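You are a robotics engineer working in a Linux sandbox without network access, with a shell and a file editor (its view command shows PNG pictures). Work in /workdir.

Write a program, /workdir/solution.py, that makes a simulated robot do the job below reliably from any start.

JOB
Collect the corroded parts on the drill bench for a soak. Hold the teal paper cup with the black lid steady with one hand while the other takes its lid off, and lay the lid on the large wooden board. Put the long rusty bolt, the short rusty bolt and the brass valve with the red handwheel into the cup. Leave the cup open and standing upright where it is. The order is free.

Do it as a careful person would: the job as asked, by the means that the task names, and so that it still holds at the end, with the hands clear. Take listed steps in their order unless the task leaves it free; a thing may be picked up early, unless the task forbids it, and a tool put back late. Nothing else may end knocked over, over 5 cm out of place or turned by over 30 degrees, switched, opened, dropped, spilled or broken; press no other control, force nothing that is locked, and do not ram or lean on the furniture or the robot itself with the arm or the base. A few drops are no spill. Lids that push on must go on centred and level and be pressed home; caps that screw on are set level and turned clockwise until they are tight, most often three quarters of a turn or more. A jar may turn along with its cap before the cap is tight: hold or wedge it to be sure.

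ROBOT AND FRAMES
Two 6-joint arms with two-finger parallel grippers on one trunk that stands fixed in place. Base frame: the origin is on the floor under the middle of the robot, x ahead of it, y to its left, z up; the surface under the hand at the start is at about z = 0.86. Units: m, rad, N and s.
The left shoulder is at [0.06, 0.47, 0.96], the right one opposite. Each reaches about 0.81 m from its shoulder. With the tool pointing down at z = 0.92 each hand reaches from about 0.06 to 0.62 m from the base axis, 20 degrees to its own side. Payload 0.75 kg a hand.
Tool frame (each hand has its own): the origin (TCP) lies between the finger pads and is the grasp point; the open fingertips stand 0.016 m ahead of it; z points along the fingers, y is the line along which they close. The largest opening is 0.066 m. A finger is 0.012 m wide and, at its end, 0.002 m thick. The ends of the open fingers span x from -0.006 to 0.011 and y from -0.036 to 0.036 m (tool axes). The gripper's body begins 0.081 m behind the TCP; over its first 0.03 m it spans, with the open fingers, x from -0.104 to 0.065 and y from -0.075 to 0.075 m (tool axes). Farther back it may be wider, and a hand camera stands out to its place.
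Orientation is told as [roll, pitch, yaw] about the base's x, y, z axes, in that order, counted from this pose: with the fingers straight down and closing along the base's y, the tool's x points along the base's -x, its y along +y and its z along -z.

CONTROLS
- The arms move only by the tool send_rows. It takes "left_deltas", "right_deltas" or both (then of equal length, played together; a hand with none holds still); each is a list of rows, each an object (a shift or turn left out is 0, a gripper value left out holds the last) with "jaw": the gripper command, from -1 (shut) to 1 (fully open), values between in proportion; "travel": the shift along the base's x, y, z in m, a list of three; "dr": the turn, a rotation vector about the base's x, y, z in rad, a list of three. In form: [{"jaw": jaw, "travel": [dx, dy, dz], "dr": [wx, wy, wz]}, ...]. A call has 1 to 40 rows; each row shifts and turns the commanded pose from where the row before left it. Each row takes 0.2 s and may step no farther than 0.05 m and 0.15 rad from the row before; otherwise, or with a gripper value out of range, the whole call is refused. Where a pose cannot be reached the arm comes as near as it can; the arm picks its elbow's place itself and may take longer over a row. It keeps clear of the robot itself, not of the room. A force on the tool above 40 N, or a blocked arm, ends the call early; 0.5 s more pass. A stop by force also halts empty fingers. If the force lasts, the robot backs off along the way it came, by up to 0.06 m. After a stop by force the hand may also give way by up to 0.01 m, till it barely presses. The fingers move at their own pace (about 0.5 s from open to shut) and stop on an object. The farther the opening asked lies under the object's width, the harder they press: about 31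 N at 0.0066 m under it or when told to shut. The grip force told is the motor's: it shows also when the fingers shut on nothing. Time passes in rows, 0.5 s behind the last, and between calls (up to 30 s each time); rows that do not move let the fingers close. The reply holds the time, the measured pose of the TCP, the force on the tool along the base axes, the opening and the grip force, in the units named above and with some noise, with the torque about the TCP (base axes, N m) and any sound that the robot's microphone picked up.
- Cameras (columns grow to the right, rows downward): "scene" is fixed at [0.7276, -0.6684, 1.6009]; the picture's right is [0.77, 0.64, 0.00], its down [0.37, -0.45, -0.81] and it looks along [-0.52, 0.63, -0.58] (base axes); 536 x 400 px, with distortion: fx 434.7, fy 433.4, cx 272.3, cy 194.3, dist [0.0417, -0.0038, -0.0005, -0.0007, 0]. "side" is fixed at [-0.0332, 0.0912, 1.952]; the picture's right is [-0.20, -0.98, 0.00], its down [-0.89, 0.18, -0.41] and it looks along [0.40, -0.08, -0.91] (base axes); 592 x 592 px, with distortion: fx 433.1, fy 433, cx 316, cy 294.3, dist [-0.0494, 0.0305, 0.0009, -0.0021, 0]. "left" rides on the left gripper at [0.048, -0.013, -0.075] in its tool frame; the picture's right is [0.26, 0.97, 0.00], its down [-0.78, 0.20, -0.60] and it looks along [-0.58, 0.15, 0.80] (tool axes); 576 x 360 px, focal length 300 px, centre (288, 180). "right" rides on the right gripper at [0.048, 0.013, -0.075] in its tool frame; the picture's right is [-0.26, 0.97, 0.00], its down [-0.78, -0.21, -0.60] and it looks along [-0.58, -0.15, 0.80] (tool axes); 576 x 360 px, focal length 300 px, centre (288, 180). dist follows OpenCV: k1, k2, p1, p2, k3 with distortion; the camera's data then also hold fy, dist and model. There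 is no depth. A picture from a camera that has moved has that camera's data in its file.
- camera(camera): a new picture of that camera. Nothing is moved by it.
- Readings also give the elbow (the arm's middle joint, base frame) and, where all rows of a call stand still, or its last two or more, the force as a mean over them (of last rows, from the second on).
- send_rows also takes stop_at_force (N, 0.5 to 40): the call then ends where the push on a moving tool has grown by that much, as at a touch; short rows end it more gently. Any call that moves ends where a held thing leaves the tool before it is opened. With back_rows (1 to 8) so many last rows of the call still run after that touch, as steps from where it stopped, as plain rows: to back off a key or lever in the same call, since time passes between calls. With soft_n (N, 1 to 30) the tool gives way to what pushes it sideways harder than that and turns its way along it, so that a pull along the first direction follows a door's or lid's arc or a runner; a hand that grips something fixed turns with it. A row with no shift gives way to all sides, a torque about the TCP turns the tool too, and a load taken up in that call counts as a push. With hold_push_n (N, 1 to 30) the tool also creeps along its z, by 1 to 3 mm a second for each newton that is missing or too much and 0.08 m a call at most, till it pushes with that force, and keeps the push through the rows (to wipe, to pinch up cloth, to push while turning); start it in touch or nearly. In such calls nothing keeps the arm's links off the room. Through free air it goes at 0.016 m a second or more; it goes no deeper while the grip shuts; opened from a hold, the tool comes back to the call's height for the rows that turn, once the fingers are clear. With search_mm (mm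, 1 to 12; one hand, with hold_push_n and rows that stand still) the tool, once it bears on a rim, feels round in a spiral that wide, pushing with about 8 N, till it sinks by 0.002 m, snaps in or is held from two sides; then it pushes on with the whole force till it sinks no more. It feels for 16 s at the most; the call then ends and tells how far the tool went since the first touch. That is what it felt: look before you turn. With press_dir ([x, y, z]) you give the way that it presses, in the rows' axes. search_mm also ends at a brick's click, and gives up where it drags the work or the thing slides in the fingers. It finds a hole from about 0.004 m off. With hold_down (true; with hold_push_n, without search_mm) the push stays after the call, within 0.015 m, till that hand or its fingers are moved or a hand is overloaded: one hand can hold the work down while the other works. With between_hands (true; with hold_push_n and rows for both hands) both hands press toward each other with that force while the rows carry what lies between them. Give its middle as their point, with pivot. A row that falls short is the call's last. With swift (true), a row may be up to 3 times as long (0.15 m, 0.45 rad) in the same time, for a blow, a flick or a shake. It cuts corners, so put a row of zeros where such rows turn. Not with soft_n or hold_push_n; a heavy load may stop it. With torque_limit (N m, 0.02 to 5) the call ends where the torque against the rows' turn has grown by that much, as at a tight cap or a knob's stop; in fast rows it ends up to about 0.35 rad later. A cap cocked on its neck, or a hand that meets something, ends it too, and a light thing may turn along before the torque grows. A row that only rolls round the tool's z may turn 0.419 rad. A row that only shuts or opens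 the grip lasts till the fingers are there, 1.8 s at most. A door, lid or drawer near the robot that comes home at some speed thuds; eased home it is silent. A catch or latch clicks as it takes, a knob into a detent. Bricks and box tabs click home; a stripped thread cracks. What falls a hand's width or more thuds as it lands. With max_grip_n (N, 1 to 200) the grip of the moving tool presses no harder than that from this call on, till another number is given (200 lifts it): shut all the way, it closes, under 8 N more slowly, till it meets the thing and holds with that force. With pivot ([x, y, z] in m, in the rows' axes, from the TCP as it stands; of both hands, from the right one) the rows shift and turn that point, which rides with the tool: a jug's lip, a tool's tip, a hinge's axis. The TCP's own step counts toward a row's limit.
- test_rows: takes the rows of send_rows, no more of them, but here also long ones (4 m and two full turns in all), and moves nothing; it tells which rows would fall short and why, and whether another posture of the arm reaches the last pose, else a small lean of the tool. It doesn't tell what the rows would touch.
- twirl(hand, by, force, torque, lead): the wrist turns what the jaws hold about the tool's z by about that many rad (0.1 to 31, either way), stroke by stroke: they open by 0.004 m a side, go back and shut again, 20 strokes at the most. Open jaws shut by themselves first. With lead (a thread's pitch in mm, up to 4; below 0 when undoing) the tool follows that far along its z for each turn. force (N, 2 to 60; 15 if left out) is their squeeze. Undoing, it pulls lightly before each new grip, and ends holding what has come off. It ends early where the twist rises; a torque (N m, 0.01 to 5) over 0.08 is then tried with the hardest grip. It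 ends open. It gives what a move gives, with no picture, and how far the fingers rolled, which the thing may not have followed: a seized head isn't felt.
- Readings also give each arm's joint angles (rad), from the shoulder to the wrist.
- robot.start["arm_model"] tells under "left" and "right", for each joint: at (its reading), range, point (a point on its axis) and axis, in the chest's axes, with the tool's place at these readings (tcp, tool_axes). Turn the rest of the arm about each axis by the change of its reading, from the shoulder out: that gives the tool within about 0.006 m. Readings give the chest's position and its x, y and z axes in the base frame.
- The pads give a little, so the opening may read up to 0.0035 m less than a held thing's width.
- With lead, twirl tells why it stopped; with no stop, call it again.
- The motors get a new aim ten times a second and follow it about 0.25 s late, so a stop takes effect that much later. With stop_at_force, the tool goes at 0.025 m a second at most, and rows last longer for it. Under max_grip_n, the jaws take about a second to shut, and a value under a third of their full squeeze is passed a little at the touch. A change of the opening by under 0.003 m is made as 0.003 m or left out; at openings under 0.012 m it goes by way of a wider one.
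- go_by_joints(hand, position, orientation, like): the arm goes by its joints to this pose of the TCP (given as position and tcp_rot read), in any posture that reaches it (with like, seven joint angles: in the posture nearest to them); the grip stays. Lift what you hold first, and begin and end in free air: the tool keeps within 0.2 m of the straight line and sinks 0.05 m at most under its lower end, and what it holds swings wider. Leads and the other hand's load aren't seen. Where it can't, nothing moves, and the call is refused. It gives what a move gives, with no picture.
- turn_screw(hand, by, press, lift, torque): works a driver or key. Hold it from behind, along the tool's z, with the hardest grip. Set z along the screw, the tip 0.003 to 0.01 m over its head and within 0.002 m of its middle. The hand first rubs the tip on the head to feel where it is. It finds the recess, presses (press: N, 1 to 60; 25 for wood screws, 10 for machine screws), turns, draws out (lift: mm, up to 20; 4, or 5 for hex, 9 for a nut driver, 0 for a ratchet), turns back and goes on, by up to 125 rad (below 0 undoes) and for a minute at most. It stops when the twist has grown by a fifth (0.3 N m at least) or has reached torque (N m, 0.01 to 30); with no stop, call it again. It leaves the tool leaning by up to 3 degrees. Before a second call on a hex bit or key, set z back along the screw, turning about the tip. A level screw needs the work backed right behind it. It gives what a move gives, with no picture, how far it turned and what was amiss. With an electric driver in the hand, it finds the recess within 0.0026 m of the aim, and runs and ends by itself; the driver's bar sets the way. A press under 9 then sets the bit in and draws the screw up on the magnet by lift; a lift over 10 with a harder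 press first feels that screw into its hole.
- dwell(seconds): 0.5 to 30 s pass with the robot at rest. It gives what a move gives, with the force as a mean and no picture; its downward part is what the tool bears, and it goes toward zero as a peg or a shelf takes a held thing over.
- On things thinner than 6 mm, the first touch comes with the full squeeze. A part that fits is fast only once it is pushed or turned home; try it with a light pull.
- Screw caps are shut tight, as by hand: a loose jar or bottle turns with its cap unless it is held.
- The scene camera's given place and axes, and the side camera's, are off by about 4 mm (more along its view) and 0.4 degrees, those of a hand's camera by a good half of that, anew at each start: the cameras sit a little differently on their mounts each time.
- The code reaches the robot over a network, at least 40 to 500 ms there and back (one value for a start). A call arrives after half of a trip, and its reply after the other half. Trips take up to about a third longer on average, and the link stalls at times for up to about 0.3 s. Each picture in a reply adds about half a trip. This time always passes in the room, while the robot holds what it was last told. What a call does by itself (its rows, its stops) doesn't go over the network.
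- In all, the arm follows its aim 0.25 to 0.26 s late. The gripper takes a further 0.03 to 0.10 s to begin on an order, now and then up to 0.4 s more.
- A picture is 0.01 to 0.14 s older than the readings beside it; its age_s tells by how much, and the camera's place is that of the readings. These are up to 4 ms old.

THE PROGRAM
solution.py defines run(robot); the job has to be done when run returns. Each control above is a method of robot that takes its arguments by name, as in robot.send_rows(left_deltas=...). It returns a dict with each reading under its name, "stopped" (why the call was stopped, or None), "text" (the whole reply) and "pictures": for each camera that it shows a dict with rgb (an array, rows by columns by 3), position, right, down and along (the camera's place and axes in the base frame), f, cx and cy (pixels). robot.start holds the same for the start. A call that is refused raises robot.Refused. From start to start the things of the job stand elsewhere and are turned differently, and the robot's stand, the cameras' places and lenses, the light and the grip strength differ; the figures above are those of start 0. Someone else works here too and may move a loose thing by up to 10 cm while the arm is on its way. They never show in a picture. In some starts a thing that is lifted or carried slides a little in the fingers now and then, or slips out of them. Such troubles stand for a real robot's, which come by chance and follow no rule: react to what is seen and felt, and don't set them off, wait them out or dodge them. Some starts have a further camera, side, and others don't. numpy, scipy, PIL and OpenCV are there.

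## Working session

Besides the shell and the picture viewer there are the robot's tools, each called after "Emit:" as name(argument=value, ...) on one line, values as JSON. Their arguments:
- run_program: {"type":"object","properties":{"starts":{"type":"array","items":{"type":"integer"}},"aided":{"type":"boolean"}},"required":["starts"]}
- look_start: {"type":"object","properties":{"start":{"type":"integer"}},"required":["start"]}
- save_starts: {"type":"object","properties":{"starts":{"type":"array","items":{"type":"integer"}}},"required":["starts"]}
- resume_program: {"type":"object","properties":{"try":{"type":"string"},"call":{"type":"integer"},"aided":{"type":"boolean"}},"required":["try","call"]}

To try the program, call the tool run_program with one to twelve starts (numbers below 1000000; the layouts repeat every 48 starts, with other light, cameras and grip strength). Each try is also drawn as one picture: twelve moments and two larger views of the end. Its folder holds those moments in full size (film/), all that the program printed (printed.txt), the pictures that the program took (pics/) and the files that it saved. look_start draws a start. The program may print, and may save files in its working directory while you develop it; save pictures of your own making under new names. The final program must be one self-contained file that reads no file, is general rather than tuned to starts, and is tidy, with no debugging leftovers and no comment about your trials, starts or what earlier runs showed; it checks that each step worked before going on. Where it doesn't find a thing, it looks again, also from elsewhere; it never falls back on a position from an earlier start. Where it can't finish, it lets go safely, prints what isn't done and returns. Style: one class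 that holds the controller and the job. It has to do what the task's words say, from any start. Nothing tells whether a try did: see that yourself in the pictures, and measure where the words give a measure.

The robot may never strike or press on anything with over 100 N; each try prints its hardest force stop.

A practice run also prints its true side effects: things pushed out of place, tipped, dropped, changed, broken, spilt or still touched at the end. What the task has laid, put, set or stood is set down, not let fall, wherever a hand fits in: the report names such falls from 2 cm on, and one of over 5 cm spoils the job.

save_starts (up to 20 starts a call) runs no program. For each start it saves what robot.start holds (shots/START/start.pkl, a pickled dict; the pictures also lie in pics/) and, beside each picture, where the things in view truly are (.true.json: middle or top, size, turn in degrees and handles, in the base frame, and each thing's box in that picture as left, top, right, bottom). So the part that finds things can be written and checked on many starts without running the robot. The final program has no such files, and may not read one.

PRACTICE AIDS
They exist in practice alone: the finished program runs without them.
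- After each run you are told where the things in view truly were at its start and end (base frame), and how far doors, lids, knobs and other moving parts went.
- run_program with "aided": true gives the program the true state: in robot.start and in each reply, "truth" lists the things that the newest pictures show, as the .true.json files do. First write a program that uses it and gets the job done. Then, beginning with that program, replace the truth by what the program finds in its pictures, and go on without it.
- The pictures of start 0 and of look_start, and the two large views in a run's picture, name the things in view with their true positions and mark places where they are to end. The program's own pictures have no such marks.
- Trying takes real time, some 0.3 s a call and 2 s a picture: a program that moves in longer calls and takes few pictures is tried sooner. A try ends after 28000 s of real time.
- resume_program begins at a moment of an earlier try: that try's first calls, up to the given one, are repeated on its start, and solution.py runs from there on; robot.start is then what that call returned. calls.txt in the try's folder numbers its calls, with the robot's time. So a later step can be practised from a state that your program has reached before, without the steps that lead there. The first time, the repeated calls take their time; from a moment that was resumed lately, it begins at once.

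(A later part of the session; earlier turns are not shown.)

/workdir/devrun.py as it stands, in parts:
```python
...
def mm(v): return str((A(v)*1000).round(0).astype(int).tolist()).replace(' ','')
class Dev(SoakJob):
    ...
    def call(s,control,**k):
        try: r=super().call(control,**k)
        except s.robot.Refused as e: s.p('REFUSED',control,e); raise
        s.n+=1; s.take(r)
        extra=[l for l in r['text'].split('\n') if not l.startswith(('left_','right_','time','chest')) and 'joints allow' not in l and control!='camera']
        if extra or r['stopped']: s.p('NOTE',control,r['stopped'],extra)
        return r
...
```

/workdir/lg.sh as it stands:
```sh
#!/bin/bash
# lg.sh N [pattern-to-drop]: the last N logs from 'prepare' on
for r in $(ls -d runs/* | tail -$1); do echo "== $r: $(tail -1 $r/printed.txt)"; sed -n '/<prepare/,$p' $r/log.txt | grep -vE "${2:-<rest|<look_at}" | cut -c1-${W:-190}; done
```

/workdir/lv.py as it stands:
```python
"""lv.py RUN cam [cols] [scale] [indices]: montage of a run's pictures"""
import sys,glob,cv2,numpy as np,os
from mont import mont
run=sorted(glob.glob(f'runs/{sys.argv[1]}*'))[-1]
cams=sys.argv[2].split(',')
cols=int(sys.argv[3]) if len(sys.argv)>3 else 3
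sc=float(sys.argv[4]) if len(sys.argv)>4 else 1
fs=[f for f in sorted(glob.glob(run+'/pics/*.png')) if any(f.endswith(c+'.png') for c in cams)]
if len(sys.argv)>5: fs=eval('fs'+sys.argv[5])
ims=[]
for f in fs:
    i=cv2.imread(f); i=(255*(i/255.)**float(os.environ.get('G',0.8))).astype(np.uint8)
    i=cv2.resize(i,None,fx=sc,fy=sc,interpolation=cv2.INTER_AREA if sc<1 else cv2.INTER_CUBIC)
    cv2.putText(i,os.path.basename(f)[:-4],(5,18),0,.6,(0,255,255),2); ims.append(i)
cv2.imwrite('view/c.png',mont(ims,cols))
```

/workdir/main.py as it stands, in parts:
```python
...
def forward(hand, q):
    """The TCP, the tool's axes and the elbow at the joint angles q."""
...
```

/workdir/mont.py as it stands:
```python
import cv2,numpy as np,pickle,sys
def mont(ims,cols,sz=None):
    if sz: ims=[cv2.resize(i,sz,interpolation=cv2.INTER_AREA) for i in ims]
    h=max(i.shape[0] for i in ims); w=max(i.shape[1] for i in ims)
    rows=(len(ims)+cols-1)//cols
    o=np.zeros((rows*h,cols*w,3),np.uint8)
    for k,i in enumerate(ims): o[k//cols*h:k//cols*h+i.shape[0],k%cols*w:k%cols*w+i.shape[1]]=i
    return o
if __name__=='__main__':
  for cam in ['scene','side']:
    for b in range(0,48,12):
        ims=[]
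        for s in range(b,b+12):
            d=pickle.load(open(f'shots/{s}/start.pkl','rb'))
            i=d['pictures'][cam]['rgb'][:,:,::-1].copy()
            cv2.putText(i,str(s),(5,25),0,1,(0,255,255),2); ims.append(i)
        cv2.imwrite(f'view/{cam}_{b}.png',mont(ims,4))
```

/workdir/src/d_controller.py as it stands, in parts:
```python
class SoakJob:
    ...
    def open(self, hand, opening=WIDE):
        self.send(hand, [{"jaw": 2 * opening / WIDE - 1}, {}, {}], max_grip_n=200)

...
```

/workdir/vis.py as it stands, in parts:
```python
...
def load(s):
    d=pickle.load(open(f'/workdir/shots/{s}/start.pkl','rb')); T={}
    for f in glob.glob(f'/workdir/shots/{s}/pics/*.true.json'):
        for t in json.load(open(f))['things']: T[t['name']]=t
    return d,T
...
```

```bash
cd /workdir; ./lg.sh 2 '<rest|<look_at|notice .* w0.[0-9]*$' | cut -c1-175
```

```text
== runs/036_start1: Not done, or not seen to be: laying the lid on the board
 48    70 <prepare() True from 0 cup[295,209,941]y81t0 lid[295,209,1032]y81t0
 48    70 drill [550,720,0,550,720,0] [0.54, 0.705, 1.041]
 55    79  sight left True False 1.0 [306,209,941] [-0.  -0.1] cup[295,209,941]y81t0
 57    82  sight left True False 1.0 [306,209,941] [-0.  -0.1] cup[295,209,941]y81t0
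 59    85  sight left True False 1.0 [306,209,941] [-0.  -0.1] cup[295,209,941]y81t0
 62    90  closed l [294,211,888] F [-1.  6.  3.] op 0.0581 12.2 cup[296,207,941]y80t0 lid[296,207,1032]y80t0
 62    90 <hold_cup() True from 48 cup[296,207,941]y80t0 lid[296,207,1032]y80t0
 66    95   sight right True False 0.95 [307,206,941] [-0.1  0. ] cup[296,206,941]y80t0
 74   106   NOTE send_rows None ['heard: pop']
 75   107   NOTE send_rows None ['heard: snap']
 76   109  <take_lid(0) False from 62 cup[296,206,942]y80t1 lid[294,209,1031]y78t1
 79   113   closed l [294,210,889] F [-0.  0.  6.] op 0.0581 12.3 cup[297,205,941]y80t0 lid[295,206,1030]y77t0
 79   113  <regrip_cup() True from 76 cup[297,205,941]y80t0 lid[295,206,1030]y77t0
 82   116   sight right True False 0.83 [307,206,941] [-0.2  0.2] cup[297,205,941]y80t0
 90   127   NOTE send_rows None ['heard: pop']
 96   138   closed r [303,184,1054] F [-3. -9.  3.] op 0.0154 8.5 cup[297,207,942]y80t1 lid[295,230,1044]y77t12
 97   141  <take_lid(0.001) True from 79 cup[297,207,942]y80t1 lid[294,220,1082]y76t13
 97   141  <lay_lid(,0.89) False from 97 cup[297,207,942]y80t1 lid[294,220,1082]y76t13
 97   141  <lay_lid(,0.89) False from 97 cup[297,207,942]y80t1 lid[294,220,1082]y76t13
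 97   141  <lay_lid(,0.89) False from 97 cup[297,207,942]y80t1 lid[294,220,1082]y76t13
112   164  <lay_lid(,0.86) True from 97 cup[297,206,941]y80t1 lid[794,-187,868]y-10t0
112   164 <open_cup() True from 62 cup[297,206,941]y80t1 lid[794,-187,868]y-10t0
117   176   notice right w0.076 l:[8,-1]0d f0.85m0.03b0.05c0.73 s:[7,0]6d f0.77m0.03b0.04c0.72
119   179   notice right w0.076 l:[7,-1]0d f0.89m0.03b0.05c0.78
125   188   closed r [313,80,880] F [ 0. 11. 14.] op 0.0111 23.2 cup[297,206,941]y80t1 long bolt[340,94,868]y-160t3
127   192  <pick(right,long bolt) {end=3.14 roll=0.00 tilt=0.50 lean=0.00} from 112 cup[297,206,941]y80t0 long bolt[288,62,944]y-160t2
129   195   REFUSED go_by_joints it found no way there; nothing moved
129   195   REFUSED go_by_joints it found no way there; nothing moved
136   209  <put_in_cup(right,long bolt,{end=3.14 roll=0.00 tilt=0.50 lean=0.00}) True from 127 cup[297,206,941]y80t0 long bolt[294,225,921]y47t84
136   209 <collect(long bolt) True from 112 cup[297,206,941]y80t0 long bolt[294,225,921]y47t84
140   217   notice right w0.076 s:[8,-3]0d f0.92m0.03b0.04c0.96
143   221   notice right w0.076 s:[7,-3]0d f0.96m0.01b0.07c0.93
149   230   closed r [392,-114,878] F [-8. -7.  8.] op 0.0112 22.5 cup[297,206,941]y80t0 short bolt[397,-100,868]y43t3
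151   234  <pick(right,short bolt) {end=0.00 roll=0.00 tilt=0.25 lean=0.00} from 136 cup[297,206,941]y80t0 short bolt[366,-130,955]y42t3
161   250  <put_in_cup(right,short bolt,{end=0.00 roll=0.00 tilt=0.25 lean=0.00}) True from 151 cup[297,206,941]y80t0 short bolt[298,201,901]y-176t101
161   250 <collect(short bolt) True from 136 cup[297,206,941]y80t0 short bolt[298,201,901]y-176t101
166   260   notice right w0.076 v:[7,0]2d f0.86m0.04b0.20c0.64
168   262   notice right w0.076 v:[8,0]-2d f0.93m0.04b0.30c0.79
171   268   closed r [261,-202,878] F [-3. -3.  6.] op 0.0298 23.5 cup[297,206,941]y80t0 valve[277,-213,888]y156t0
173   272  <pick(right,valve) {end=0.00 roll=0.00 tilt=0.25 lean=0.00} from 161 cup[297,206,941]y80t0 valve[244,-220,976]y156t1
181   287  <put_in_cup(right,valve,{end=0.00 roll=0.00 tilt=0.25 lean=0.00}) True from 173 cup[297,206,941]y81t0 valve[302,206,996]y-4t99
181   287 <collect(valve) True from 161 cup[297,206,941]y81t0 valve[302,206,996]y-4t99
183   287  <survey([]) True from 181 
185   290 <look_for_strays() None from 181 cup[297,206,941]y81t0 valve[302,205,996]y-3t97
188   292 <lid_on_board() False from 185 cup[297,206,941]y81t0 valve[302,205,996]y-5t99
196   304   sight left True False 1.0 [308,206,941] [-0.1  0.1] cup[297,206,941]y81t0
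196   304  <release_cup() None from 192 cup[297,206,941]y81t0 valve[302,204,994]y-7t99
197   304  sight left True False 1.0 [308,206,941] [-0.1  0.1] cup[297,206,941]y81t0
202   312 <leave_cup() True from 188 cup[297,206,941]y81t0 valve[302,204,994]y-7t99
202   312 END [] cpu36 cup[297,206,941]y81t0 lid[794,-187,868]y-10t0 long bolt[276,217,921]y-177t87 short bolt[298,202,900]y-177t99 valve[302,204,994]y-7t99
== runs/036_start17: Not done, or not seen to be: putting the long bolt into the cup
 54    64 <prepare() True from 0 cup[519,320,941]y136t0 lid[519,320,1032]y136t0
 54    64 drill [550,500,0,550,500,0] [0.54, 0.505, 1.041]
 55    66  NOTE send_rows None ['stops so far: 1, the hardest at 40 N']
 56    68  NOTE go_by_joints None ['stops so far: 1, the hardest at 40 N']
 57    70  NOTE go_by_joints None ['stops so far: 1, the hardest at 40 N']
 58    71  NOTE go_by_joints None ['stops so far: 1, the hardest at 40 N']
 59    71  sight left True False 1.0 [527,317,941] [0. 0.] cup[519,320,941]y136t0
 60    75  NOTE send_rows None ['stops so far: 1, the hardest at 40 N']
 61    75  sight left True False 1.0 [526,317,941] [0. 0.] cup[519,320,941]y136t0
 62    77  NOTE send_rows None ['stops so far: 1, the hardest at 40 N']
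 63    77  sight left True False 1.0 [526,317,941] [0. 0.] cup[519,320,941]y136t0
 64    80  NOTE send_rows None ['stops so far: 1, the hardest at 40 N']
 65    81  NOTE send_rows None ['stops so far: 1, the hardest at 40 N']
 66    82  NOTE send_rows None ['stops so far: 1, the hardest at 40 N']
 67    83  NOTE send_rows None ['stops so far: 1, the hardest at 40 N']
 68    84  NOTE send_rows None ['stops so far: 1, the hardest at 40 N']
 68    84  closed l [515,318,889] F [ 3. -2. -2.] op 0.059 12.2 cup[521,320,943]y135t1 lid[520,321,1034]y135t1
 68    84 <hold_cup() True from 54 cup[521,320,943]y135t1 lid[520,321,1034]y135t1
 69    85    NOTE send_rows None ['stops so far: 1, the hardest at 40 N']
 70    86    NOTE send_rows None ['stops so far: 1, the hardest at 40 N']
 71    87    NOTE send_rows None ['stops so far: 1, the hardest at 40 N']
 72    96    NOTE send_rows None ['stops so far: 1, the hardest at 40 N']
 73    97    NOTE send_rows None ['stops so far: 1, the hardest at 40 N']
 74    98    NOTE send_rows None ['stops so far: 1, the hardest at 40 N']
 75    99    NOTE send_rows None ['stops so far: 1, the hardest at 40 N']
 76   100     NOTE send_rows None ['stops so far: 1, the hardest at 40 N']
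 77   102     NOTE send_rows None ['stops so far: 1, the hardest at 40 N']
 78   102     NOTE send_rows None ['stops so far: 1, the hardest at 40 N']
 79   103     NOTE send_rows None ['stops so far: 1, the hardest at 40 N']
 79   103     closed l [506,122,888] F [-3.  1.  4.] op 0.059 11.6 cup[513,125,941]y135t0 lid[513,125,1032]y135t0
 79   103    <regrip_cup() True from 75 cup[513,125,941]y135t0 lid[513,125,1032]y135t0
 79   103   <move_cup(..) True from 68 cup[513,125,941]y135t0 lid[513,125,1032]y135t0
 80   105    NOTE go_by_joints None ['stops so far: 1, the hardest at 40 N']
 81   105    sight right True False 0.89 [519,121,941] [0.1 0. ] cup[513,125,941]y135t0
 82   107    NOTE go_by_joints None ['stops so far: 1, the hardest at 40 N']
 83   109    NOTE go_by_joints None ['stops so far: 1, the hardest at 40 N']
 84   111    NOTE go_by_joints None ['stops so far: 1, the hardest at 40 N']
 85   111    sight right True False 0.89 [520,121,941] [0.  0.2] cup[513,125,941]y135t0
 85   111   <calibrate(right,2) True from 79 
 85   111   cal left [ 1.48  0.05 -0.15 -4.13 -1.56  1.41] [ 0.1  0.8 -7.8] sd [0.12 0.14 0.14 0.07 0.04 0.19] [0.3 0.2 0.5]
 85   111   cal right [ 0.33  0.03 -0.18 -1.65 -0.82 -1.68] [1.4 0.  0.9] sd [0.07 0.14 0.2  0.09 0.07 0.2 ] [0.3 0.3 0.6]
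 85   111  <bring_cup_in_reach() True from 68 cup[513,125,941]y135t0 lid[513,125,1032]y135t0
 86   112   NOTE send_rows None ['stops so far: 1, the hardest at 40 N']
 87   114   NOTE go_by_joints None ['stops so far: 1, the hardest at 40 N']
 88   116   NOTE go_by_joints None ['stops so far: 1, the hardest at 40 N']
 89   117   NOTE go_by_joints None ['stops so far: 1, the hardest at 40 N']
 90   117   sight right True False 0.93 [520,121,941] [0.  0.1] cup[513,125,941]y135t0
 91   119   NOTE send_rows None ['stops so far: 1, the hardest at 40 N']
 92   120   NOTE send_rows None ['stops so far: 1, the hardest at 40 N']
 93   121   NOTE send_rows None ['stops so far: 1, the hardest at 40 N']
 94   122   NOTE send_rows None ['stops so far: 1, the hardest at 40 N']
 95   124   NOTE send_rows None ['stops so far: 1, the hardest at 40 N']
 96   125   NOTE send_rows None ['stops so far: 1, the hardest at 40 N']
 97   126   NOTE send_rows None ['stops so far: 1, the hardest at 40 N']
 98   128   NOTE send_rows None ['stops so far: 1, the hardest at 40 N']
 99   129   NOTE send_rows None ['heard: pop', 'stops so far: 1, the hardest at 40 N']
100   130   NOTE send_rows None ['stops so far: 1, the hardest at 40 N']
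101   132   NOTE send_rows None ['stops so far: 1, the hardest at 40 N']
102   133   NOTE send_rows None ['stops so far: 1, the hardest at 40 N']
103   136   NOTE send_rows None ['stops so far: 1, the hardest at 40 N']
104   139   NOTE send_rows None ['stops so far: 1, the hardest at 40 N']
105   140   NOTE send_rows None ['stops so far: 1, the hardest at 40 N']
105   140   closed r [514,99,1054] F [-16. -14.   1.] op 0.0156 8.9 cup[513,124,941]y135t0 lid[517,145,1044]y134t12
106   142   NOTE send_rows None ['stops so far: 1, the hardest at 40 N']
106   142  <take_lid(0) True from 85 cup[513,124,941]y135t0 lid[515,135,1084]y134t12
107   145   NOTE go_by_joints None ['stops so far: 1, the hardest at 40 N']
108   147   NOTE go_by_joints None ['stops so far: 1, the hardest at 40 N']
110   149   NOTE send_rows None ['stops so far: 1, the hardest at 40 N']
111   150   NOTE send_rows None ['stops so far: 1, the hardest at 40 N']
112   152   NOTE send_rows None ['stops so far: 1, the hardest at 40 N']
113   153   NOTE send_rows None ['stops so far: 1, the hardest at 40 N']
114   154   NOTE send_rows None ['stops so far: 1, the hardest at 40 N']
115   156   NOTE send_rows None ['stops so far: 1, the hardest at 40 N']
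116   158   NOTE send_rows None ['stops so far: 1, the hardest at 40 N']
117   161   NOTE send_rows None ['stops so far: 1, the hardest at 40 N']
117   161  <lay_lid(,0.89) True from 106 cup[513,124,941]y135t0 lid[641,-51,898]y104t0
117   161 <open_cup() True from 68 cup[513,124,941]y135t0 lid[641,-51,898]y104t0
118   163   NOTE send_rows None ['stops so far: 1, the hardest at 40 N']
119   166   NOTE send_rows None ['stops so far: 1, the hardest at 40 N']
120   168   NOTE send_rows None ['stops so far: 1, the hardest at 40 N']
121   168   sight left True False 1.0 [521,122,941] [0.3 0.4] cup[513,125,941]y135t0
121   168  <release_cup() None from 117 cup[513,125,941]y135t0 lid[641,-51,898]y104t0
122   169   NOTE go_by_joints None ['stops so far: 1, the hardest at 40 N']
123   171   NOTE go_by_joints None ['stops so far: 1, the hardest at 40 N']
124   172   NOTE go_by_joints None ['stops so far: 1, the hardest at 40 N']
125   174   NOTE go_by_joints None ['stops so far: 1, the hardest at 40 N']
126   175   NOTE go_by_joints None ['stops so far: 1, the hardest at 40 N']
127   178   NOTE go_by_joints None ['stops so far: 1, the hardest at 40 N']
128   180   NOTE go_by_joints None ['stops so far: 1, the hardest at 40 N']
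129   181   NOTE go_by_joints None ['stops so far: 1, the hardest at 40 N']
130   183   NOTE send_rows None ['stops so far: 1, the hardest at 40 N']
131   183   notice right w0.076 l:[4,-8]-0d f0.89m0.04b0.09c0.85 s:[25,218]-92d f0.87m0.08b0.23c0.72
132   185   NOTE send_rows None ['stops so far: 1, the hardest at 40 N']
133   186   NOTE send_rows None ['stops so far: 1, the hardest at 40 N']
134   186   notice right w0.076 l:[5,-7]-2d f0.91m0.08b0.05c0.89 s:[19,209]-94d f0.84m0.13b0.19c0.84
135   189   NOTE send_rows None ['stops so far: 1, the hardest at 40 N']
136   190   NOTE send_rows None ['stops so far: 1, the hardest at 40 N']
137   191   NOTE send_rows None ['stops so far: 1, the hardest at 40 N']
138   192   NOTE send_rows None ['stops so far: 1, the hardest at 40 N']
139   194   NOTE send_rows None ['stops so far: 1, the hardest at 40 N']
140   195   NOTE send_rows None ['stops so far: 1, the hardest at 40 N']
140   195   closed r [285,135,879] F [ -5. -15.   3.] op 0.0109 32.7 cup[513,125,941]y135t0 long bolt[305,168,868]y-131t3
141   196   NOTE send_rows None ['stops so far: 1, the hardest at 40 N']
142   199   NOTE send_rows None ['stops so far: 1, the hardest at 40 N']
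142   199  <pick(right,long bolt) {end=3.14 roll=0.00 tilt=0.50 lean=0.00} from 126 cup[513,125,941]y135t0 long bolt[266,119,946]y-131t2
143   201   NOTE go_by_joints None ['stops so far: 1, the hardest at 40 N']
143   201   REFUSED go_by_joints it found no way there; nothing moved
144   203   NOTE go_by_joints None ['stops so far: 1, the hardest at 40 N']
144   203   REFUSED go_by_joints it found no way there; nothing moved
145   205   NOTE go_by_joints None ['stops so far: 1, the hardest at 40 N']
145   205   REFUSED go_by_joints it found no way there; nothing moved
145   205   REFUSED go_by_joints it found no way there; nothing moved
145   205  <put_in_cup(right,long bolt,{end=3.14 roll=0.00 tilt=0.50 lean=0.00}) False from 142 cup[513,125,941]y135t0 long bolt[456,196,1124]y-174t78
146   207   NOTE go_by_joints None ['stops so far: 1, the hardest at 40 N']
147   208   NOTE go_by_joints None ['stops so far: 1, the hardest at 40 N']
148   209   NOTE send_rows None ['stops so far: 1, the hardest at 40 N']
149   212   NOTE send_rows None ['stops so far: 1, the hardest at 40 N']
150   212   NOTE send_rows None ['stops so far: 1, the hardest at 40 N']
151   214   NOTE send_rows None ['stops so far: 1, the hardest at 40 N']
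152   215   NOTE send_rows None ['stops so far: 1, the hardest at 40 N']
153   217   NOTE send_rows None ['stops so far: 1, the hardest at 40 N']
153   217  <put_back(right,long bolt,{end=3.14 roll=0.00 tilt=0.50 lean=0.00}) None from 145 cup[513,125,941]y135t0 long bolt[302,169,868]y-131t3
156   220    NOTE go_by_joints None ['stops so far: 1, the hardest at 40 N']
157   220    notice right w0.079 s:[23,214]-95d f0.86m0.13b0.06c0.85
158   221    NOTE go_by_joints None ['stops so far: 1, the hardest at 40 N']
159   222    NOTE go_by_joints None ['stops so far: 1, the hardest at 40 N']
160   222    notice right w0.079 v:[6,-3]1d f0.78m0.07b0.23c0.57
161   224    NOTE go_by_joints None ['stops so far: 1, the hardest at 40 N']
163   227    NOTE go_by_joints None ['stops so far: 1, the hardest at 40 N']
164   228    NOTE go_by_joints None ['stops so far: 1, the hardest at 40 N']
< truncated lines 184-413 >
...r: 7, the hardest at 40 N']
378   498   NOTE send_rows None ['stops so far: 7, the hardest at 40 N']
379   499   NOTE send_rows None ['stops so far: 7, the hardest at 40 N']
380   500   NOTE send_rows None ['stops so far: 7, the hardest at 40 N']
381   502   NOTE send_rows None ['stops so far: 7, the hardest at 40 N']
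382   503   NOTE send_rows None ['stops so far: 7, the hardest at 40 N']
383   505   NOTE send_rows None ['stops so far: 7, the hardest at 40 N']
383   505  <put_back(right,long bolt,{end=3.14 roll=0.00 tilt=0.50 lean=0.00}) None from 374 cup[513,125,941]y135t0 long bolt[301,170,868]y-131t3
386   507    NOTE go_by_joints None ['stops so far: 7, the hardest at 40 N']
387   507    notice right w0.082 s:[20,213]-95d f0.87m0.13b0.04c0.86
388   509    NOTE go_by_joints None ['stops so far: 7, the hardest at 40 N']
389   510    NOTE go_by_joints None ['stops so far: 7, the hardest at 40 N']
390   510    notice right w0.082 v:[6,-3]1d f0.77m0.06b0.23c0.58
391   512    NOTE go_by_joints None ['stops so far: 7, the hardest at 40 N']
393   514    NOTE go_by_joints None ['stops so far: 7, the hardest at 40 N']
394   515    NOTE go_by_joints None ['stops so far: 7, the hardest at 40 N']
395   515    notice right w0.082 s:[38,234]-92d f0.77m0.01b0.07c0.36
396   517    NOTE go_by_joints None ['stops so far: 7, the hardest at 40 N']
397   517    notice right w0.081 v:[7,-3]6d f0.80m0.02b0.40c0.26
398   519    NOTE go_by_joints None ['stops so far: 7, the hardest at 40 N']
399   520    NOTE go_by_joints None ['stops so far: 7, the hardest at 40 N']
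400   520    notice right w0.081 s:[40,236]-95d f0.44m0.02b0.05c0.40
401   522    NOTE go_by_joints stopped (right hand): the force on the tool passed its limit at 40 N (the readings are from after the stop); the commanded pose is now the measu
402   523    NOTE go_by_joints None ['stops so far: 8, the hardest at 40 N']
403   525    NOTE go_by_joints None ['stops so far: 8, the hardest at 40 N']
404   527    NOTE go_by_joints None ['stops so far: 8, the hardest at 40 N']
406   529    NOTE go_by_joints None ['stops so far: 8, the hardest at 40 N']
407   531    NOTE go_by_joints None ['stops so far: 8, the hardest at 40 N']
408   533    NOTE go_by_joints None ['stops so far: 8, the hardest at 40 N']
410   535    NOTE go_by_joints None ['stops so far: 8, the hardest at 40 N']
411   536    NOTE go_by_joints None ['stops so far: 8, the hardest at 40 N']
412   536    notice right w0.080 v:[6,-4]-1d f0.72m0.06b0.28c0.55
413   538    NOTE go_by_joints None ['stops so far: 8, the hardest at 40 N']
414   539    NOTE go_by_joints None ['stops so far: 8, the hardest at 40 N']
416   540    NOTE go_by_joints None ['stops so far: 8, the hardest at 40 N']
417   541    NOTE go_by_joints None ['stops so far: 8, the hardest at 40 N']
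418   542    NOTE go_by_joints None ['stops so far: 8, the hardest at 40 N']
419   542    notice right w0.080 l:[8,-2]1d f0.96m0.02b0.11c0.81 s:[39,235]-95d f0.97m0.02b0.35c0.72
419   542  <survey(['long bolt'],[309,168]) True from 383 
420   546   NOTE go_by_joints None ['stops so far: 8, the hardest at 40 N']
421   547   NOTE go_by_joints None ['stops so far: 8, the hardest at 40 N']
422   549   NOTE go_by_joints None ['stops so far: 8, the hardest at 40 N']
423   550   NOTE send_rows None ['stops so far: 8, the hardest at 40 N']
424   550   notice right w0.080 l:[4,-6]-1d f0.91m0.04b0.07c0.82 s:[24,217]-95d f0.86m0.08b0.24c0.71
425   553   NOTE send_rows None ['stops so far: 8, the hardest at 40 N']
426   554   NOTE send_rows None ['stops so far: 8, the hardest at 40 N']
427   554   notice right w0.080 l:[4,-6]-1d f0.89m0.10b0.05c0.87 s:[17,211]-95d f0.86m0.12b0.19c0.84
428   556   NOTE send_rows None ['stops so far: 8, the hardest at 40 N']
429   558   NOTE send_rows None ['stops so far: 8, the hardest at 40 N']
430   558   NOTE send_rows None ['stops so far: 8, the hardest at 40 N']
431   560   NOTE send_rows None ['stops so far: 8, the hardest at 40 N']
432   561   NOTE send_rows None ['stops so far: 8, the hardest at 40 N']
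433   562   NOTE send_rows None ['stops so far: 8, the hardest at 40 N']
433   562   closed r [285,135,879] F [-2. -0. 10.] op 0.0109 33.6 cup[513,125,941]y135t0 long bolt[305,168,868]y-132t3
434   564   NOTE send_rows None ['stops so far: 8, the hardest at 40 N']
435   566   NOTE send_rows None ['stops so far: 8, the hardest at 40 N']
435   566  <pick(right,long bolt) {end=3.14 roll=0.00 tilt=0.50 lean=0.00} from 419 cup[513,125,941]y135t0 long bolt[266,119,946]y-131t3
436   569   NOTE go_by_joints None ['stops so far: 8, the hardest at 40 N']
436   569   REFUSED go_by_joints it found no way there; nothing moved
437   571   NOTE go_by_joints None ['stops so far: 8, the hardest at 40 N']
437   571   REFUSED go_by_joints it found no way there; nothing moved
438   573   NOTE go_by_joints None ['stops so far: 8, the hardest at 40 N']
438   573   REFUSED go_by_joints it found no way there; nothing moved
438   573   REFUSED go_by_joints it found no way there; nothing moved
438   573  <put_in_cup(right,long bolt,{end=3.14 roll=0.00 tilt=0.50 lean=0.00}) False from 435 cup[513,125,941]y135t0 long bolt[458,196,1118]y-175t79
439   574   NOTE go_by_joints None ['stops so far: 8, the hardest at 40 N']
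440   575   NOTE go_by_joints None ['stops so far: 8, the hardest at 40 N']
441   576   NOTE send_rows None ['stops so far: 8, the hardest at 40 N']
442   579   NOTE send_rows None ['stops so far: 8, the hardest at 40 N']
443   580   NOTE send_rows None ['stops so far: 8, the hardest at 40 N']
444   582   NOTE send_rows None ['stops so far: 8, the hardest at 40 N']
445   582   NOTE send_rows None ['stops so far: 8, the hardest at 40 N']
446   583   NOTE send_rows None ['stops so far: 8, the hardest at 40 N']
447   585   NOTE send_rows None ['stops so far: 8, the hardest at 40 N']
448   587   NOTE send_rows None ['stops so far: 8, the hardest at 40 N']
448   587  <put_back(right,long bolt,{end=3.14 roll=0.00 tilt=0.50 lean=0.00}) None from 438 cup[513,125,941]y135t0 long bolt[299,172,868]y-132t3
448   587 <collect(long bolt) False from 117 cup[513,125,941]y135t0 long bolt[299,172,868]y-132t3
449   589   NOTE go_by_joints None ['stops so far: 8, the hardest at 40 N']
450   590   NOTE send_rows None ['stops so far: 8, the hardest at 40 N']
451   590   notice right w0.080 l:[5,-6]-0d f0.90m0.08b0.06c0.78 s:[16,212]-95d f0.85m0.08b0.24c0.78
452   593   NOTE send_rows None ['stops so far: 8, the hardest at 40 N']
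453   594   NOTE send_rows None ['stops so far: 8, the hardest at 40 N']
454   594   notice right w0.080 l:[5,-5]-0d f0.91m0.08b0.05c0.85 s:[16,214]-95d f0.84m0.15b0.20c0.79
455   597   NOTE send_rows None ['stops so far: 8, the hardest at 40 N']
456   598   NOTE send_rows None ['stops so far: 8, the hardest at 40 N']
457   599   NOTE send_rows None ['stops so far: 8, the hardest at 40 N']
458   600   NOTE send_rows None ['stops so far: 8, the hardest at 40 N']
459   601   NOTE send_rows None ['stops so far: 8, the hardest at 40 N']
460   602   NOTE send_rows None ['stops so far: 8, the hardest at 40 N']
460   602   closed r [285,139,879] F [ -5. -13.   6.] op 0.0109 33.2 cup[513,125,941]y135t0 short bolt[278,-57,868]y-37t4
461   604   NOTE send_rows None ['stops so far: 8, the hardest at 40 N']
462   606   NOTE send_rows None ['stops so far: 8, the hardest at 40 N']
462   606  <pick(right,short bolt) {end=3.14 roll=0.00 tilt=0.50 lean=0.00} from 448 cup[513,125,941]y135t0 short bolt[278,-57,868]y-37t4
463   609   NOTE go_by_joints None ['stops so far: 8, the hardest at 40 N']
464   610   NOTE go_by_joints None ['stops so far: 8, the hardest at 40 N']
465   611   NOTE go_by_joints None ['stops so far: 8, the hardest at 40 N']
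466   612   NOTE send_rows None ['stops so far: 8, the hardest at 40 N']
467   616   NOTE send_rows None ['stops so far: 8, the hardest at 40 N']
468   617   NOTE send_rows None ['stops so far: 8, the hardest at 40 N']
469   618   NOTE send_rows None ['stops so far: 8, the hardest at 40 N']
470   619   NOTE send_rows None ['stops so far: 8, the hardest at 40 N']
471   622   NOTE send_rows None ['stops so far: 8, the hardest at 40 N']
471   622  <put_in_cup(right,short bolt,{end=3.14 roll=0.00 tilt=0.50 lean=0.00}) True from 462 cup[512,121,941]y132t0 short bolt[278,-57,868]y-37t4
471   622 <collect(short bolt) True from 448 cup[512,121,941]y132t0 short bolt[278,-57,868]y-37t4
472   624   NOTE go_by_joints None ['stops so far: 8, the hardest at 40 N']
473   626   NOTE go_by_joints None ['stops so far: 8, the hardest at 40 N']
474   627   NOTE send_rows None ['stops so far: 8, the hardest at 40 N']
475   627   notice right w0.080 v:[5,-4]-1d f0.94m0.04b0.65c0.61
476   630   NOTE send_rows None ['stops so far: 8, the hardest at 40 N']
477   630   notice right w0.080 v:[6,-3]-1d f0.96m0.02b0.62c0.64
478   633   NOTE send_rows None ['stops so far: 8, the hardest at 40 N']
479   634   NOTE send_rows None ['stops so far: 8, the hardest at 40 N']
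480   635   NOTE send_rows None ['stops so far: 8, the hardest at 40 N']
480   635   closed r [397,-109,879] F [-7. -6.  2.] op 0.0299 33.4 cup[512,121,941]y132t0 valve[412,-89,888]y-139t0
481   637   NOTE send_rows None ['stops so far: 8, the hardest at 40 N']
482   639   NOTE send_rows None ['stops so far: 8, the hardest at 40 N']
482   639  <pick(right,valve) {end=0.00 roll=0.00 tilt=0.25 lean=0.00} from 471 cup[512,121,941]y132t0 valve[380,-117,974]y-139t0
483   641   NOTE go_by_joints None ['stops so far: 8, the hardest at 40 N']
484   642   NOTE go_by_joints None ['stops so far: 8, the hardest at 40 N']
485   644   NOTE go_by_joints None ['stops so far: 8, the hardest at 40 N']
486   644   NOTE go_by_joints None ['stops so far: 8, the hardest at 40 N']
487   645   NOTE send_rows None ['stops so far: 8, the hardest at 40 N']
488   646   NOTE send_rows None ['stops so far: 8, the hardest at 40 N']
489   647   NOTE send_rows None ['stops so far: 8, the hardest at 40 N']
490   648   NOTE send_rows None ['stops so far: 8, the hardest at 40 N']
491   652   NOTE send_rows None ['stops so far: 8, the hardest at 40 N']
492   653   NOTE send_rows None ['stops so far: 8, the hardest at 40 N']
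493   655   NOTE send_rows None ['stops so far: 8, the hardest at 40 N']
493   655  <put_in_cup(right,valve,{end=0.00 roll=0.00 tilt=0.25 lean=0.00}) True from 482 cup[510,124,941]y128t0 valve[511,127,918]y72t85
493   655 <collect(valve) True from 471 cup[510,124,941]y128t0 valve[511,127,918]y72t85
495   655  <survey([]) True from 493 
496   657   NOTE go_by_joints None ['stops so far: 8, the hardest at 40 N']
497   659   NOTE go_by_joints None ['stops so far: 8, the hardest at 40 N']
498   659   notice right w0.080 l:LOST
498   659 <look_for_strays() None from 493 cup[510,124,941]y128t0 valve[511,127,918]y72t85
499   660   NOTE go_by_joints None ['stops so far: 8, the hardest at 40 N']
500   662   NOTE go_by_joints None ['stops so far: 8, the hardest at 40 N']
501   662 <lid_on_board() True from 498 cup[510,124,941]y128t0 valve[511,127,918]y72t85
502   663   NOTE go_by_joints None ['stops so far: 8, the hardest at 40 N']
503   664   NOTE go_by_joints None ['stops so far: 8, the hardest at 40 N']
504   666   NOTE go_by_joints None ['stops so far: 8, the hardest at 40 N']
505   667   NOTE send_rows None ['stops so far: 8, the hardest at 40 N']
506   669   NOTE go_by_joints None ['stops so far: 8, the hardest at 40 N']
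507   670   NOTE go_by_joints None ['stops so far: 8, the hardest at 40 N']
508   672   NOTE go_by_joints None ['stops so far: 8, the hardest at 40 N']
509   673   NOTE go_by_joints None ['stops so far: 8, the hardest at 40 N']
510   673   sight left True False 1.0 [520,121,941] [0.2 0.3] cup[510,124,941]y128t0
511   677   NOTE send_rows None ['stops so far: 8, the hardest at 40 N']
512   677   sight left True False 1.0 [519,121,941] [0.1 0.3] cup[510,124,941]y128t0
513   679   NOTE send_rows None ['stops so far: 8, the hardest at 40 N']
514   680   NOTE send_rows None ['stops so far: 8, the hardest at 40 N']
515   681   NOTE send_rows None ['stops so far: 8, the hardest at 40 N']
516   682   NOTE send_rows None ['stops so far: 8, the hardest at 40 N']
517   682   sight left True False 1.0 [519,121,941] [0.2 0.3] cup[510,124,941]y128t0
518   684   NOTE send_rows None ['stops so far: 8, the hardest at 40 N']
519   685   NOTE send_rows None ['stops so far: 8, the hardest at 40 N']
520   687   NOTE send_rows None ['stops so far: 8, the hardest at 40 N']
521   688   NOTE send_rows None ['stops so far: 8, the hardest at 40 N']
521   688   closed l [508,127,888] F [-4.  3. -3.] op 0.065 11.5 cup[511,123,942]y127t0 lid[641,-51,898]y104t0
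521   688  <hold_cup() True from 504 cup[511,123,942]y127t0 lid[641,-51,898]y104t0
522   689   NOTE send_rows None ['stops so far: 8, the hardest at 40 N']
523   690   NOTE send_rows None ['stops so far: 8, the hardest at 40 N']
524   691   NOTE send_rows None ['stops so far: 8, the hardest at 40 N']
525   692   NOTE send_rows None ['stops so far: 8, the hardest at 40 N']
526   700   NOTE send_rows None ['stops so far: 8, the hardest at 40 N']
527   701   NOTE send_rows None ['stops so far: 8, the hardest at 40 N']
528   702   NOTE send_rows None ['stops so far: 8, the hardest at 40 N']
529   703   NOTE send_rows None ['stops so far: 8, the hardest at 40 N']
530   704   NOTE send_rows None ['stops so far: 8, the hardest at 40 N']
531   705   NOTE send_rows None ['stops so far: 8, the hardest at 40 N']
532   706    NOTE send_rows None ['stops so far: 8, the hardest at 40 N']
533   708    NOTE send_rows None ['stops so far: 8, the hardest at 40 N']
534   709    NOTE send_rows None ['stops so far: 8, the hardest at 40 N']
534   709    closed l [514,318,887] F [ 1. -3. -1.] op 0.065 12.1 cup[520,321,941]y161t0 lid[641,-51,898]y104t0
534   709   <regrip_cup() True from 531 cup[520,321,941]y161t0 lid[641,-51,898]y104t0
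534   709  <move_cup([array([0.5294, 0.3167])]) True from 521 cup[520,321,941]y161t0 lid[641,-51,898]y104t0
535   710   NOTE send_rows None ['stops so far: 8, the hardest at 40 N']
536   714   NOTE send_rows None ['stops so far: 8, the hardest at 40 N']
537   715   NOTE send_rows None ['stops so far: 8, the hardest at 40 N']
538   715   sight left True False 1.0 [527,318,941] [0.1 0.2] cup[519,321,941]y160t0
538   715  <release_cup() None from 534 cup[519,321,941]y160t0 lid[641,-51,898]y104t0
539   715  sight left True False 1.0 [527,318,941] [0.1 0.2] cup[519,321,941]y160t0
540   717   NOTE go_by_joints None ['stops so far: 8, the hardest at 40 N']
541   719   NOTE go_by_joints None ['stops so far: 8, the hardest at 40 N']
542   721   NOTE go_by_joints None ['stops so far: 8, the hardest at 40 N']
542   721 <leave_cup() True from 501 cup[519,321,941]y160t0 lid[641,-51,898]y104t0
542   721 END ['long bolt'] cpu74 cup[519,321,941]y160t0 lid[641,-51,898]y104t0 long bolt[536,328,920]y87t90 short bolt[278,-57,868]y-37t4 valve[519,324,911]y96t85
```

View /workdir/runs/036_start1/film.png

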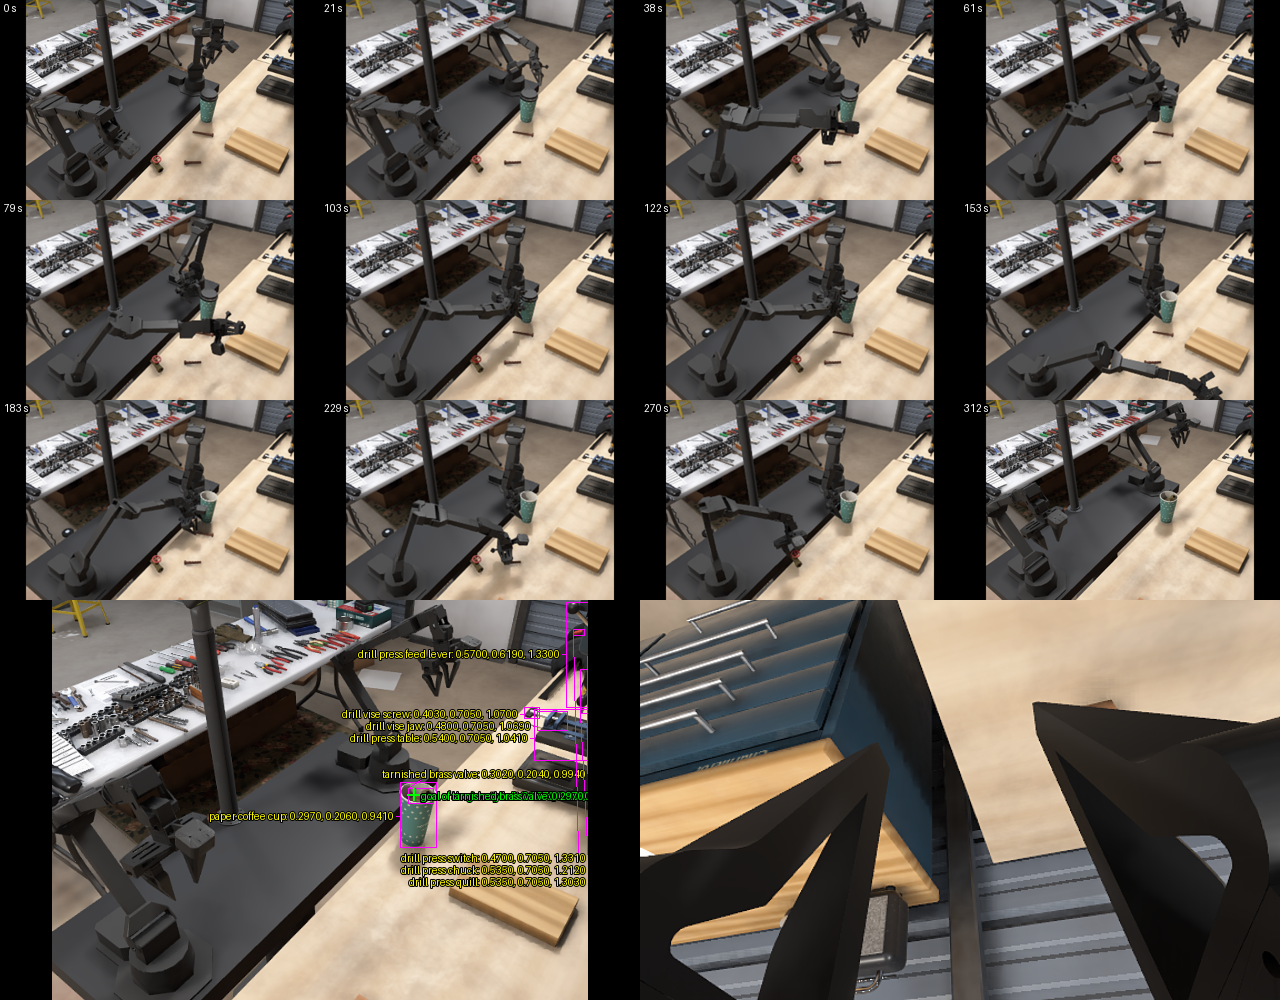

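```bash
cd /workdir && sed -i "s/('left_','right_','time','chest'))/('left_','right_','time','chest','stops so far'))/" devrun.py && sed -i "s/s.p('NOTE',control,r\['stopped'\],extra)/s.p('NOTE',control,(r['stopped'] or '')[:50],[e[:50] for e in extra if 'stopped' not in e],*([mm(s.pose(k['hand'])[0]),np.degrees(s.joints(k['hand'])).round(),s.reading[k['hand']+'_contact_force']] if 'hand' in k else []))/; s/s.p('REFUSED',control,e); raise/s.p('REFUSED',control,e,*([np.degrees(s.joints(k['hand'])).round(),np.degrees(np.delete(k['like'],2)*joint_signs(k['hand'])).round()] if 'hand' in k else [])); raise/" devrun.py
grep -v "None \['stops so far" runs/036_start17/log.txt | sed -n '/<calibrate(left,4/,/<prepare/p' | cut -c1-170; grep -B1 -A1 "stopped (" runs/036_start17/log.txt | grep -v "None \['stops" | cut -c1-100; sed -n '48,56p' runs/036_start17/calls.txt | cut -c1-330
```

```text
 15    23  <calibrate(left,4) True from 0 
 19    29  <rest(left) True from 15 
 24    34   sight right True False 1.0 [526,314,941] [-0.  0.] cup[519,320,941]y136t0
 27    38   sight right True False 1.0 [527,317,941] [-0.  0.] cup[519,320,941]y136t0
 30    41   sight right True False 1.0 [527,317,941] [-0.  0.] cup[519,320,941]y136t0
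 33    44   sight right True False 1.0 [527,317,941] [-0.  0.] cup[519,320,941]y136t0
 33    44  <calibrate(right,4) True from 19 
 33    44  cal left [ 1.38  0.1  -0.19 -4.05 -1.55  1.36] [ 0.1  0.7 -7.7] sd [0.17 0.2  0.17 0.1  0.05 0.21] [0.3 0.3 0.5]
 33    44  cal right [ 0.29  0.02 -0.13 -1.64 -0.81 -1.65] [ 1.7 -0.1  0.5] sd [0.08 0.15 0.2  0.11 0.09 0.28] [0.7 0.9 1.1]
 34    44   notice scene w0.076
 35    44   notice side w0.076 l:[-4,-5]-1d f0.84m0.16b0.02c0.99
 37    48    notice right w0.076 l:[9,-3]1d f0.92m0.04b0.05c0.86
 37    48   <look_at([297,165]) view from 35 
 39    50    notice right w0.076 v:[6,-3]-0d f0.87m0.07b0.35c0.70
 39    50   <look_at((0.45, -0.1)) view from 37 
 42    53    notice right w0.076
 42    53   <look_at((0.45, -0.35)) view from 39 
 45    56    notice right w0.076 l:[8,-3]1d f0.96m0.03b0.10c0.70
 45    56   <look_at((0.45, 0.15)) view from 42 
 47    58    notice right w0.076 v:[7,-3]1d f0.68m0.01b0.23c0.19
 47    58   <look_at((0.65, -0.1)) view from 45 
 50    60    notice right w0.076 l:[8,-2]-0d f0.72m0.04b0.06c0.60 s:[40,236]-92d f0.95m0.05b0.18c0.83
 50    60   <look_at((0.35, 0.35)) view from 47 
 50    60  <survey(['long bolt', 'short bolt', 'valve']) True from 33 
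 51    62    NOTE go_by_joints stopped (right hand): the force on the tool passed its limit at 40 N (the readings are from after the stop); the commanded pose is now the 
 54    64    notice right w0.076
 54    64   <look_at([605,-55,860],0.36) view from 50 
 54    64  <find_board() True from 50 cup[519,320,941]y136t0 lid[519,320,1032]y136t0
 54    64 <prepare() True from 0 cup[519,320,941]y136t0 lid[519,320,1032]y136t0
 50    60  <survey(['long bolt', 'short bolt', 'valve']) True from 33 
 51    62    NOTE go_by_joints stopped (right hand): the force on the tool passed its limit at 40 N 
--
209   284   <look_at((0.35, 0.35)) view from 206 
210   286    NOTE go_by_joints stopped (right hand): the force on the tool passed its limit at 40 N 
--
272   366   <look_at((0.35, 0.35)) view from 269 
273   368    NOTE go_by_joints stopped (right hand): the force on the tool passed its limit at 40 N 
274   369    NOTE go_by_joints stopped (right hand): the force on the tool passed its limit at 40 N 
--
281   375   <look_at((0.65, 0.15)) view from 278 
282   377    NOTE go_by_joints stopped (right hand): the force on the tool passed its limit at 40 N 
--
336   443   <look_at((0.35, 0.35)) view from 333 
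337   445    NOTE go_by_joints stopped (right hand): the force on the tool passed its limit at 40 N 
338   446    NOTE go_by_joints stopped (right hand): the force on the tool passed its limit at 40 N 
--
400   520   <look_at((0.35, 0.35)) view from 397 
401   522    NOTE go_by_joints stopped (right hand): the force on the tool passed its limit at 40 N 
48 59.3 s go_by_joints
49 60.4 s go_by_joints
50 60.4 s camera
51 62.1 s go_by_joints
52 63.3 s go_by_joints
53 64.4 s go_by_joints
54 64.4 s camera
55 65.9 s send_rows
56 68.0 s go_by_joints
```

```bash
cd /workdir && cat > t31.py <<'E'
from devrun import *
import os; os.chdir('/tmp')
vs=pickle.load(open('/workdir/runs/036_start17/views.pkl','rb'))
for d in vs:
    if d['n'] in (47,50,54,209,212,272,336,400,281): print(d['n'],d['camera'],np.degrees(d['read_q']).round(),mm(forward('right',d['read_q'])[0]),mm(forward('right',d['read_q'])[2]),mm(d['place']),d['axes'][:,2].round(2))
E
python3 t31.py; ls runs/036_start17/film; python3 lv.py 036_start17 right 3 0.7 '[5:11]'
```

```text
47 right [ 31.  37.  38.  16.  72. 115.] [567,-100,1074] [256,-350,1162] [548,-94,1160] [ 0.27 -0.13 -0.96]
50 right [ 62.  53.  28.  40.  47. 110.] [316,214,1043] [189,-226,1091] [310,171,1120] [ 0.12  0.45 -0.88]
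54 right [ 26.  19.  68.  36.  56. 114.] [532,-130,1108] [199,-401,1223] [520,-151,1193] [ 0.16  0.17 -0.97]
209 right [ 62.  54.  28.  40.  47. 110.] [317,214,1043] [190,-225,1090] [311,172,1119] [ 0.12  0.45 -0.88]
272 right [ 62.  53.  29.  40.  47. 110.] [317,213,1040] [190,-226,1092] [311,171,1117] [ 0.12  0.45 -0.89]
281 right [ 33.  54.  30.  36.  43. 170.] [631,-5,1028] [293,-320,1089] [637,-64,1094] [-0.09  0.64 -0.77]
336 right [ 62.  53.  28.  40.  47. 110.] [317,214,1043] [190,-226,1091] [311,171,1119] [ 0.11  0.45 -0.88]
400 right [ 62.  53.  29.  40.  47. 110.] [317,213,1038] [189,-226,1091] [311,171,1115] [ 0.12  0.45 -0.89]
00_0s.png
01_37s.png
02_70s.png
03_96s.png
04_136s.png
05_190s.png
06_257s.png
07_349s.png
08_476s.png
09_533s.png
10_624s.png
11_721s.png
```

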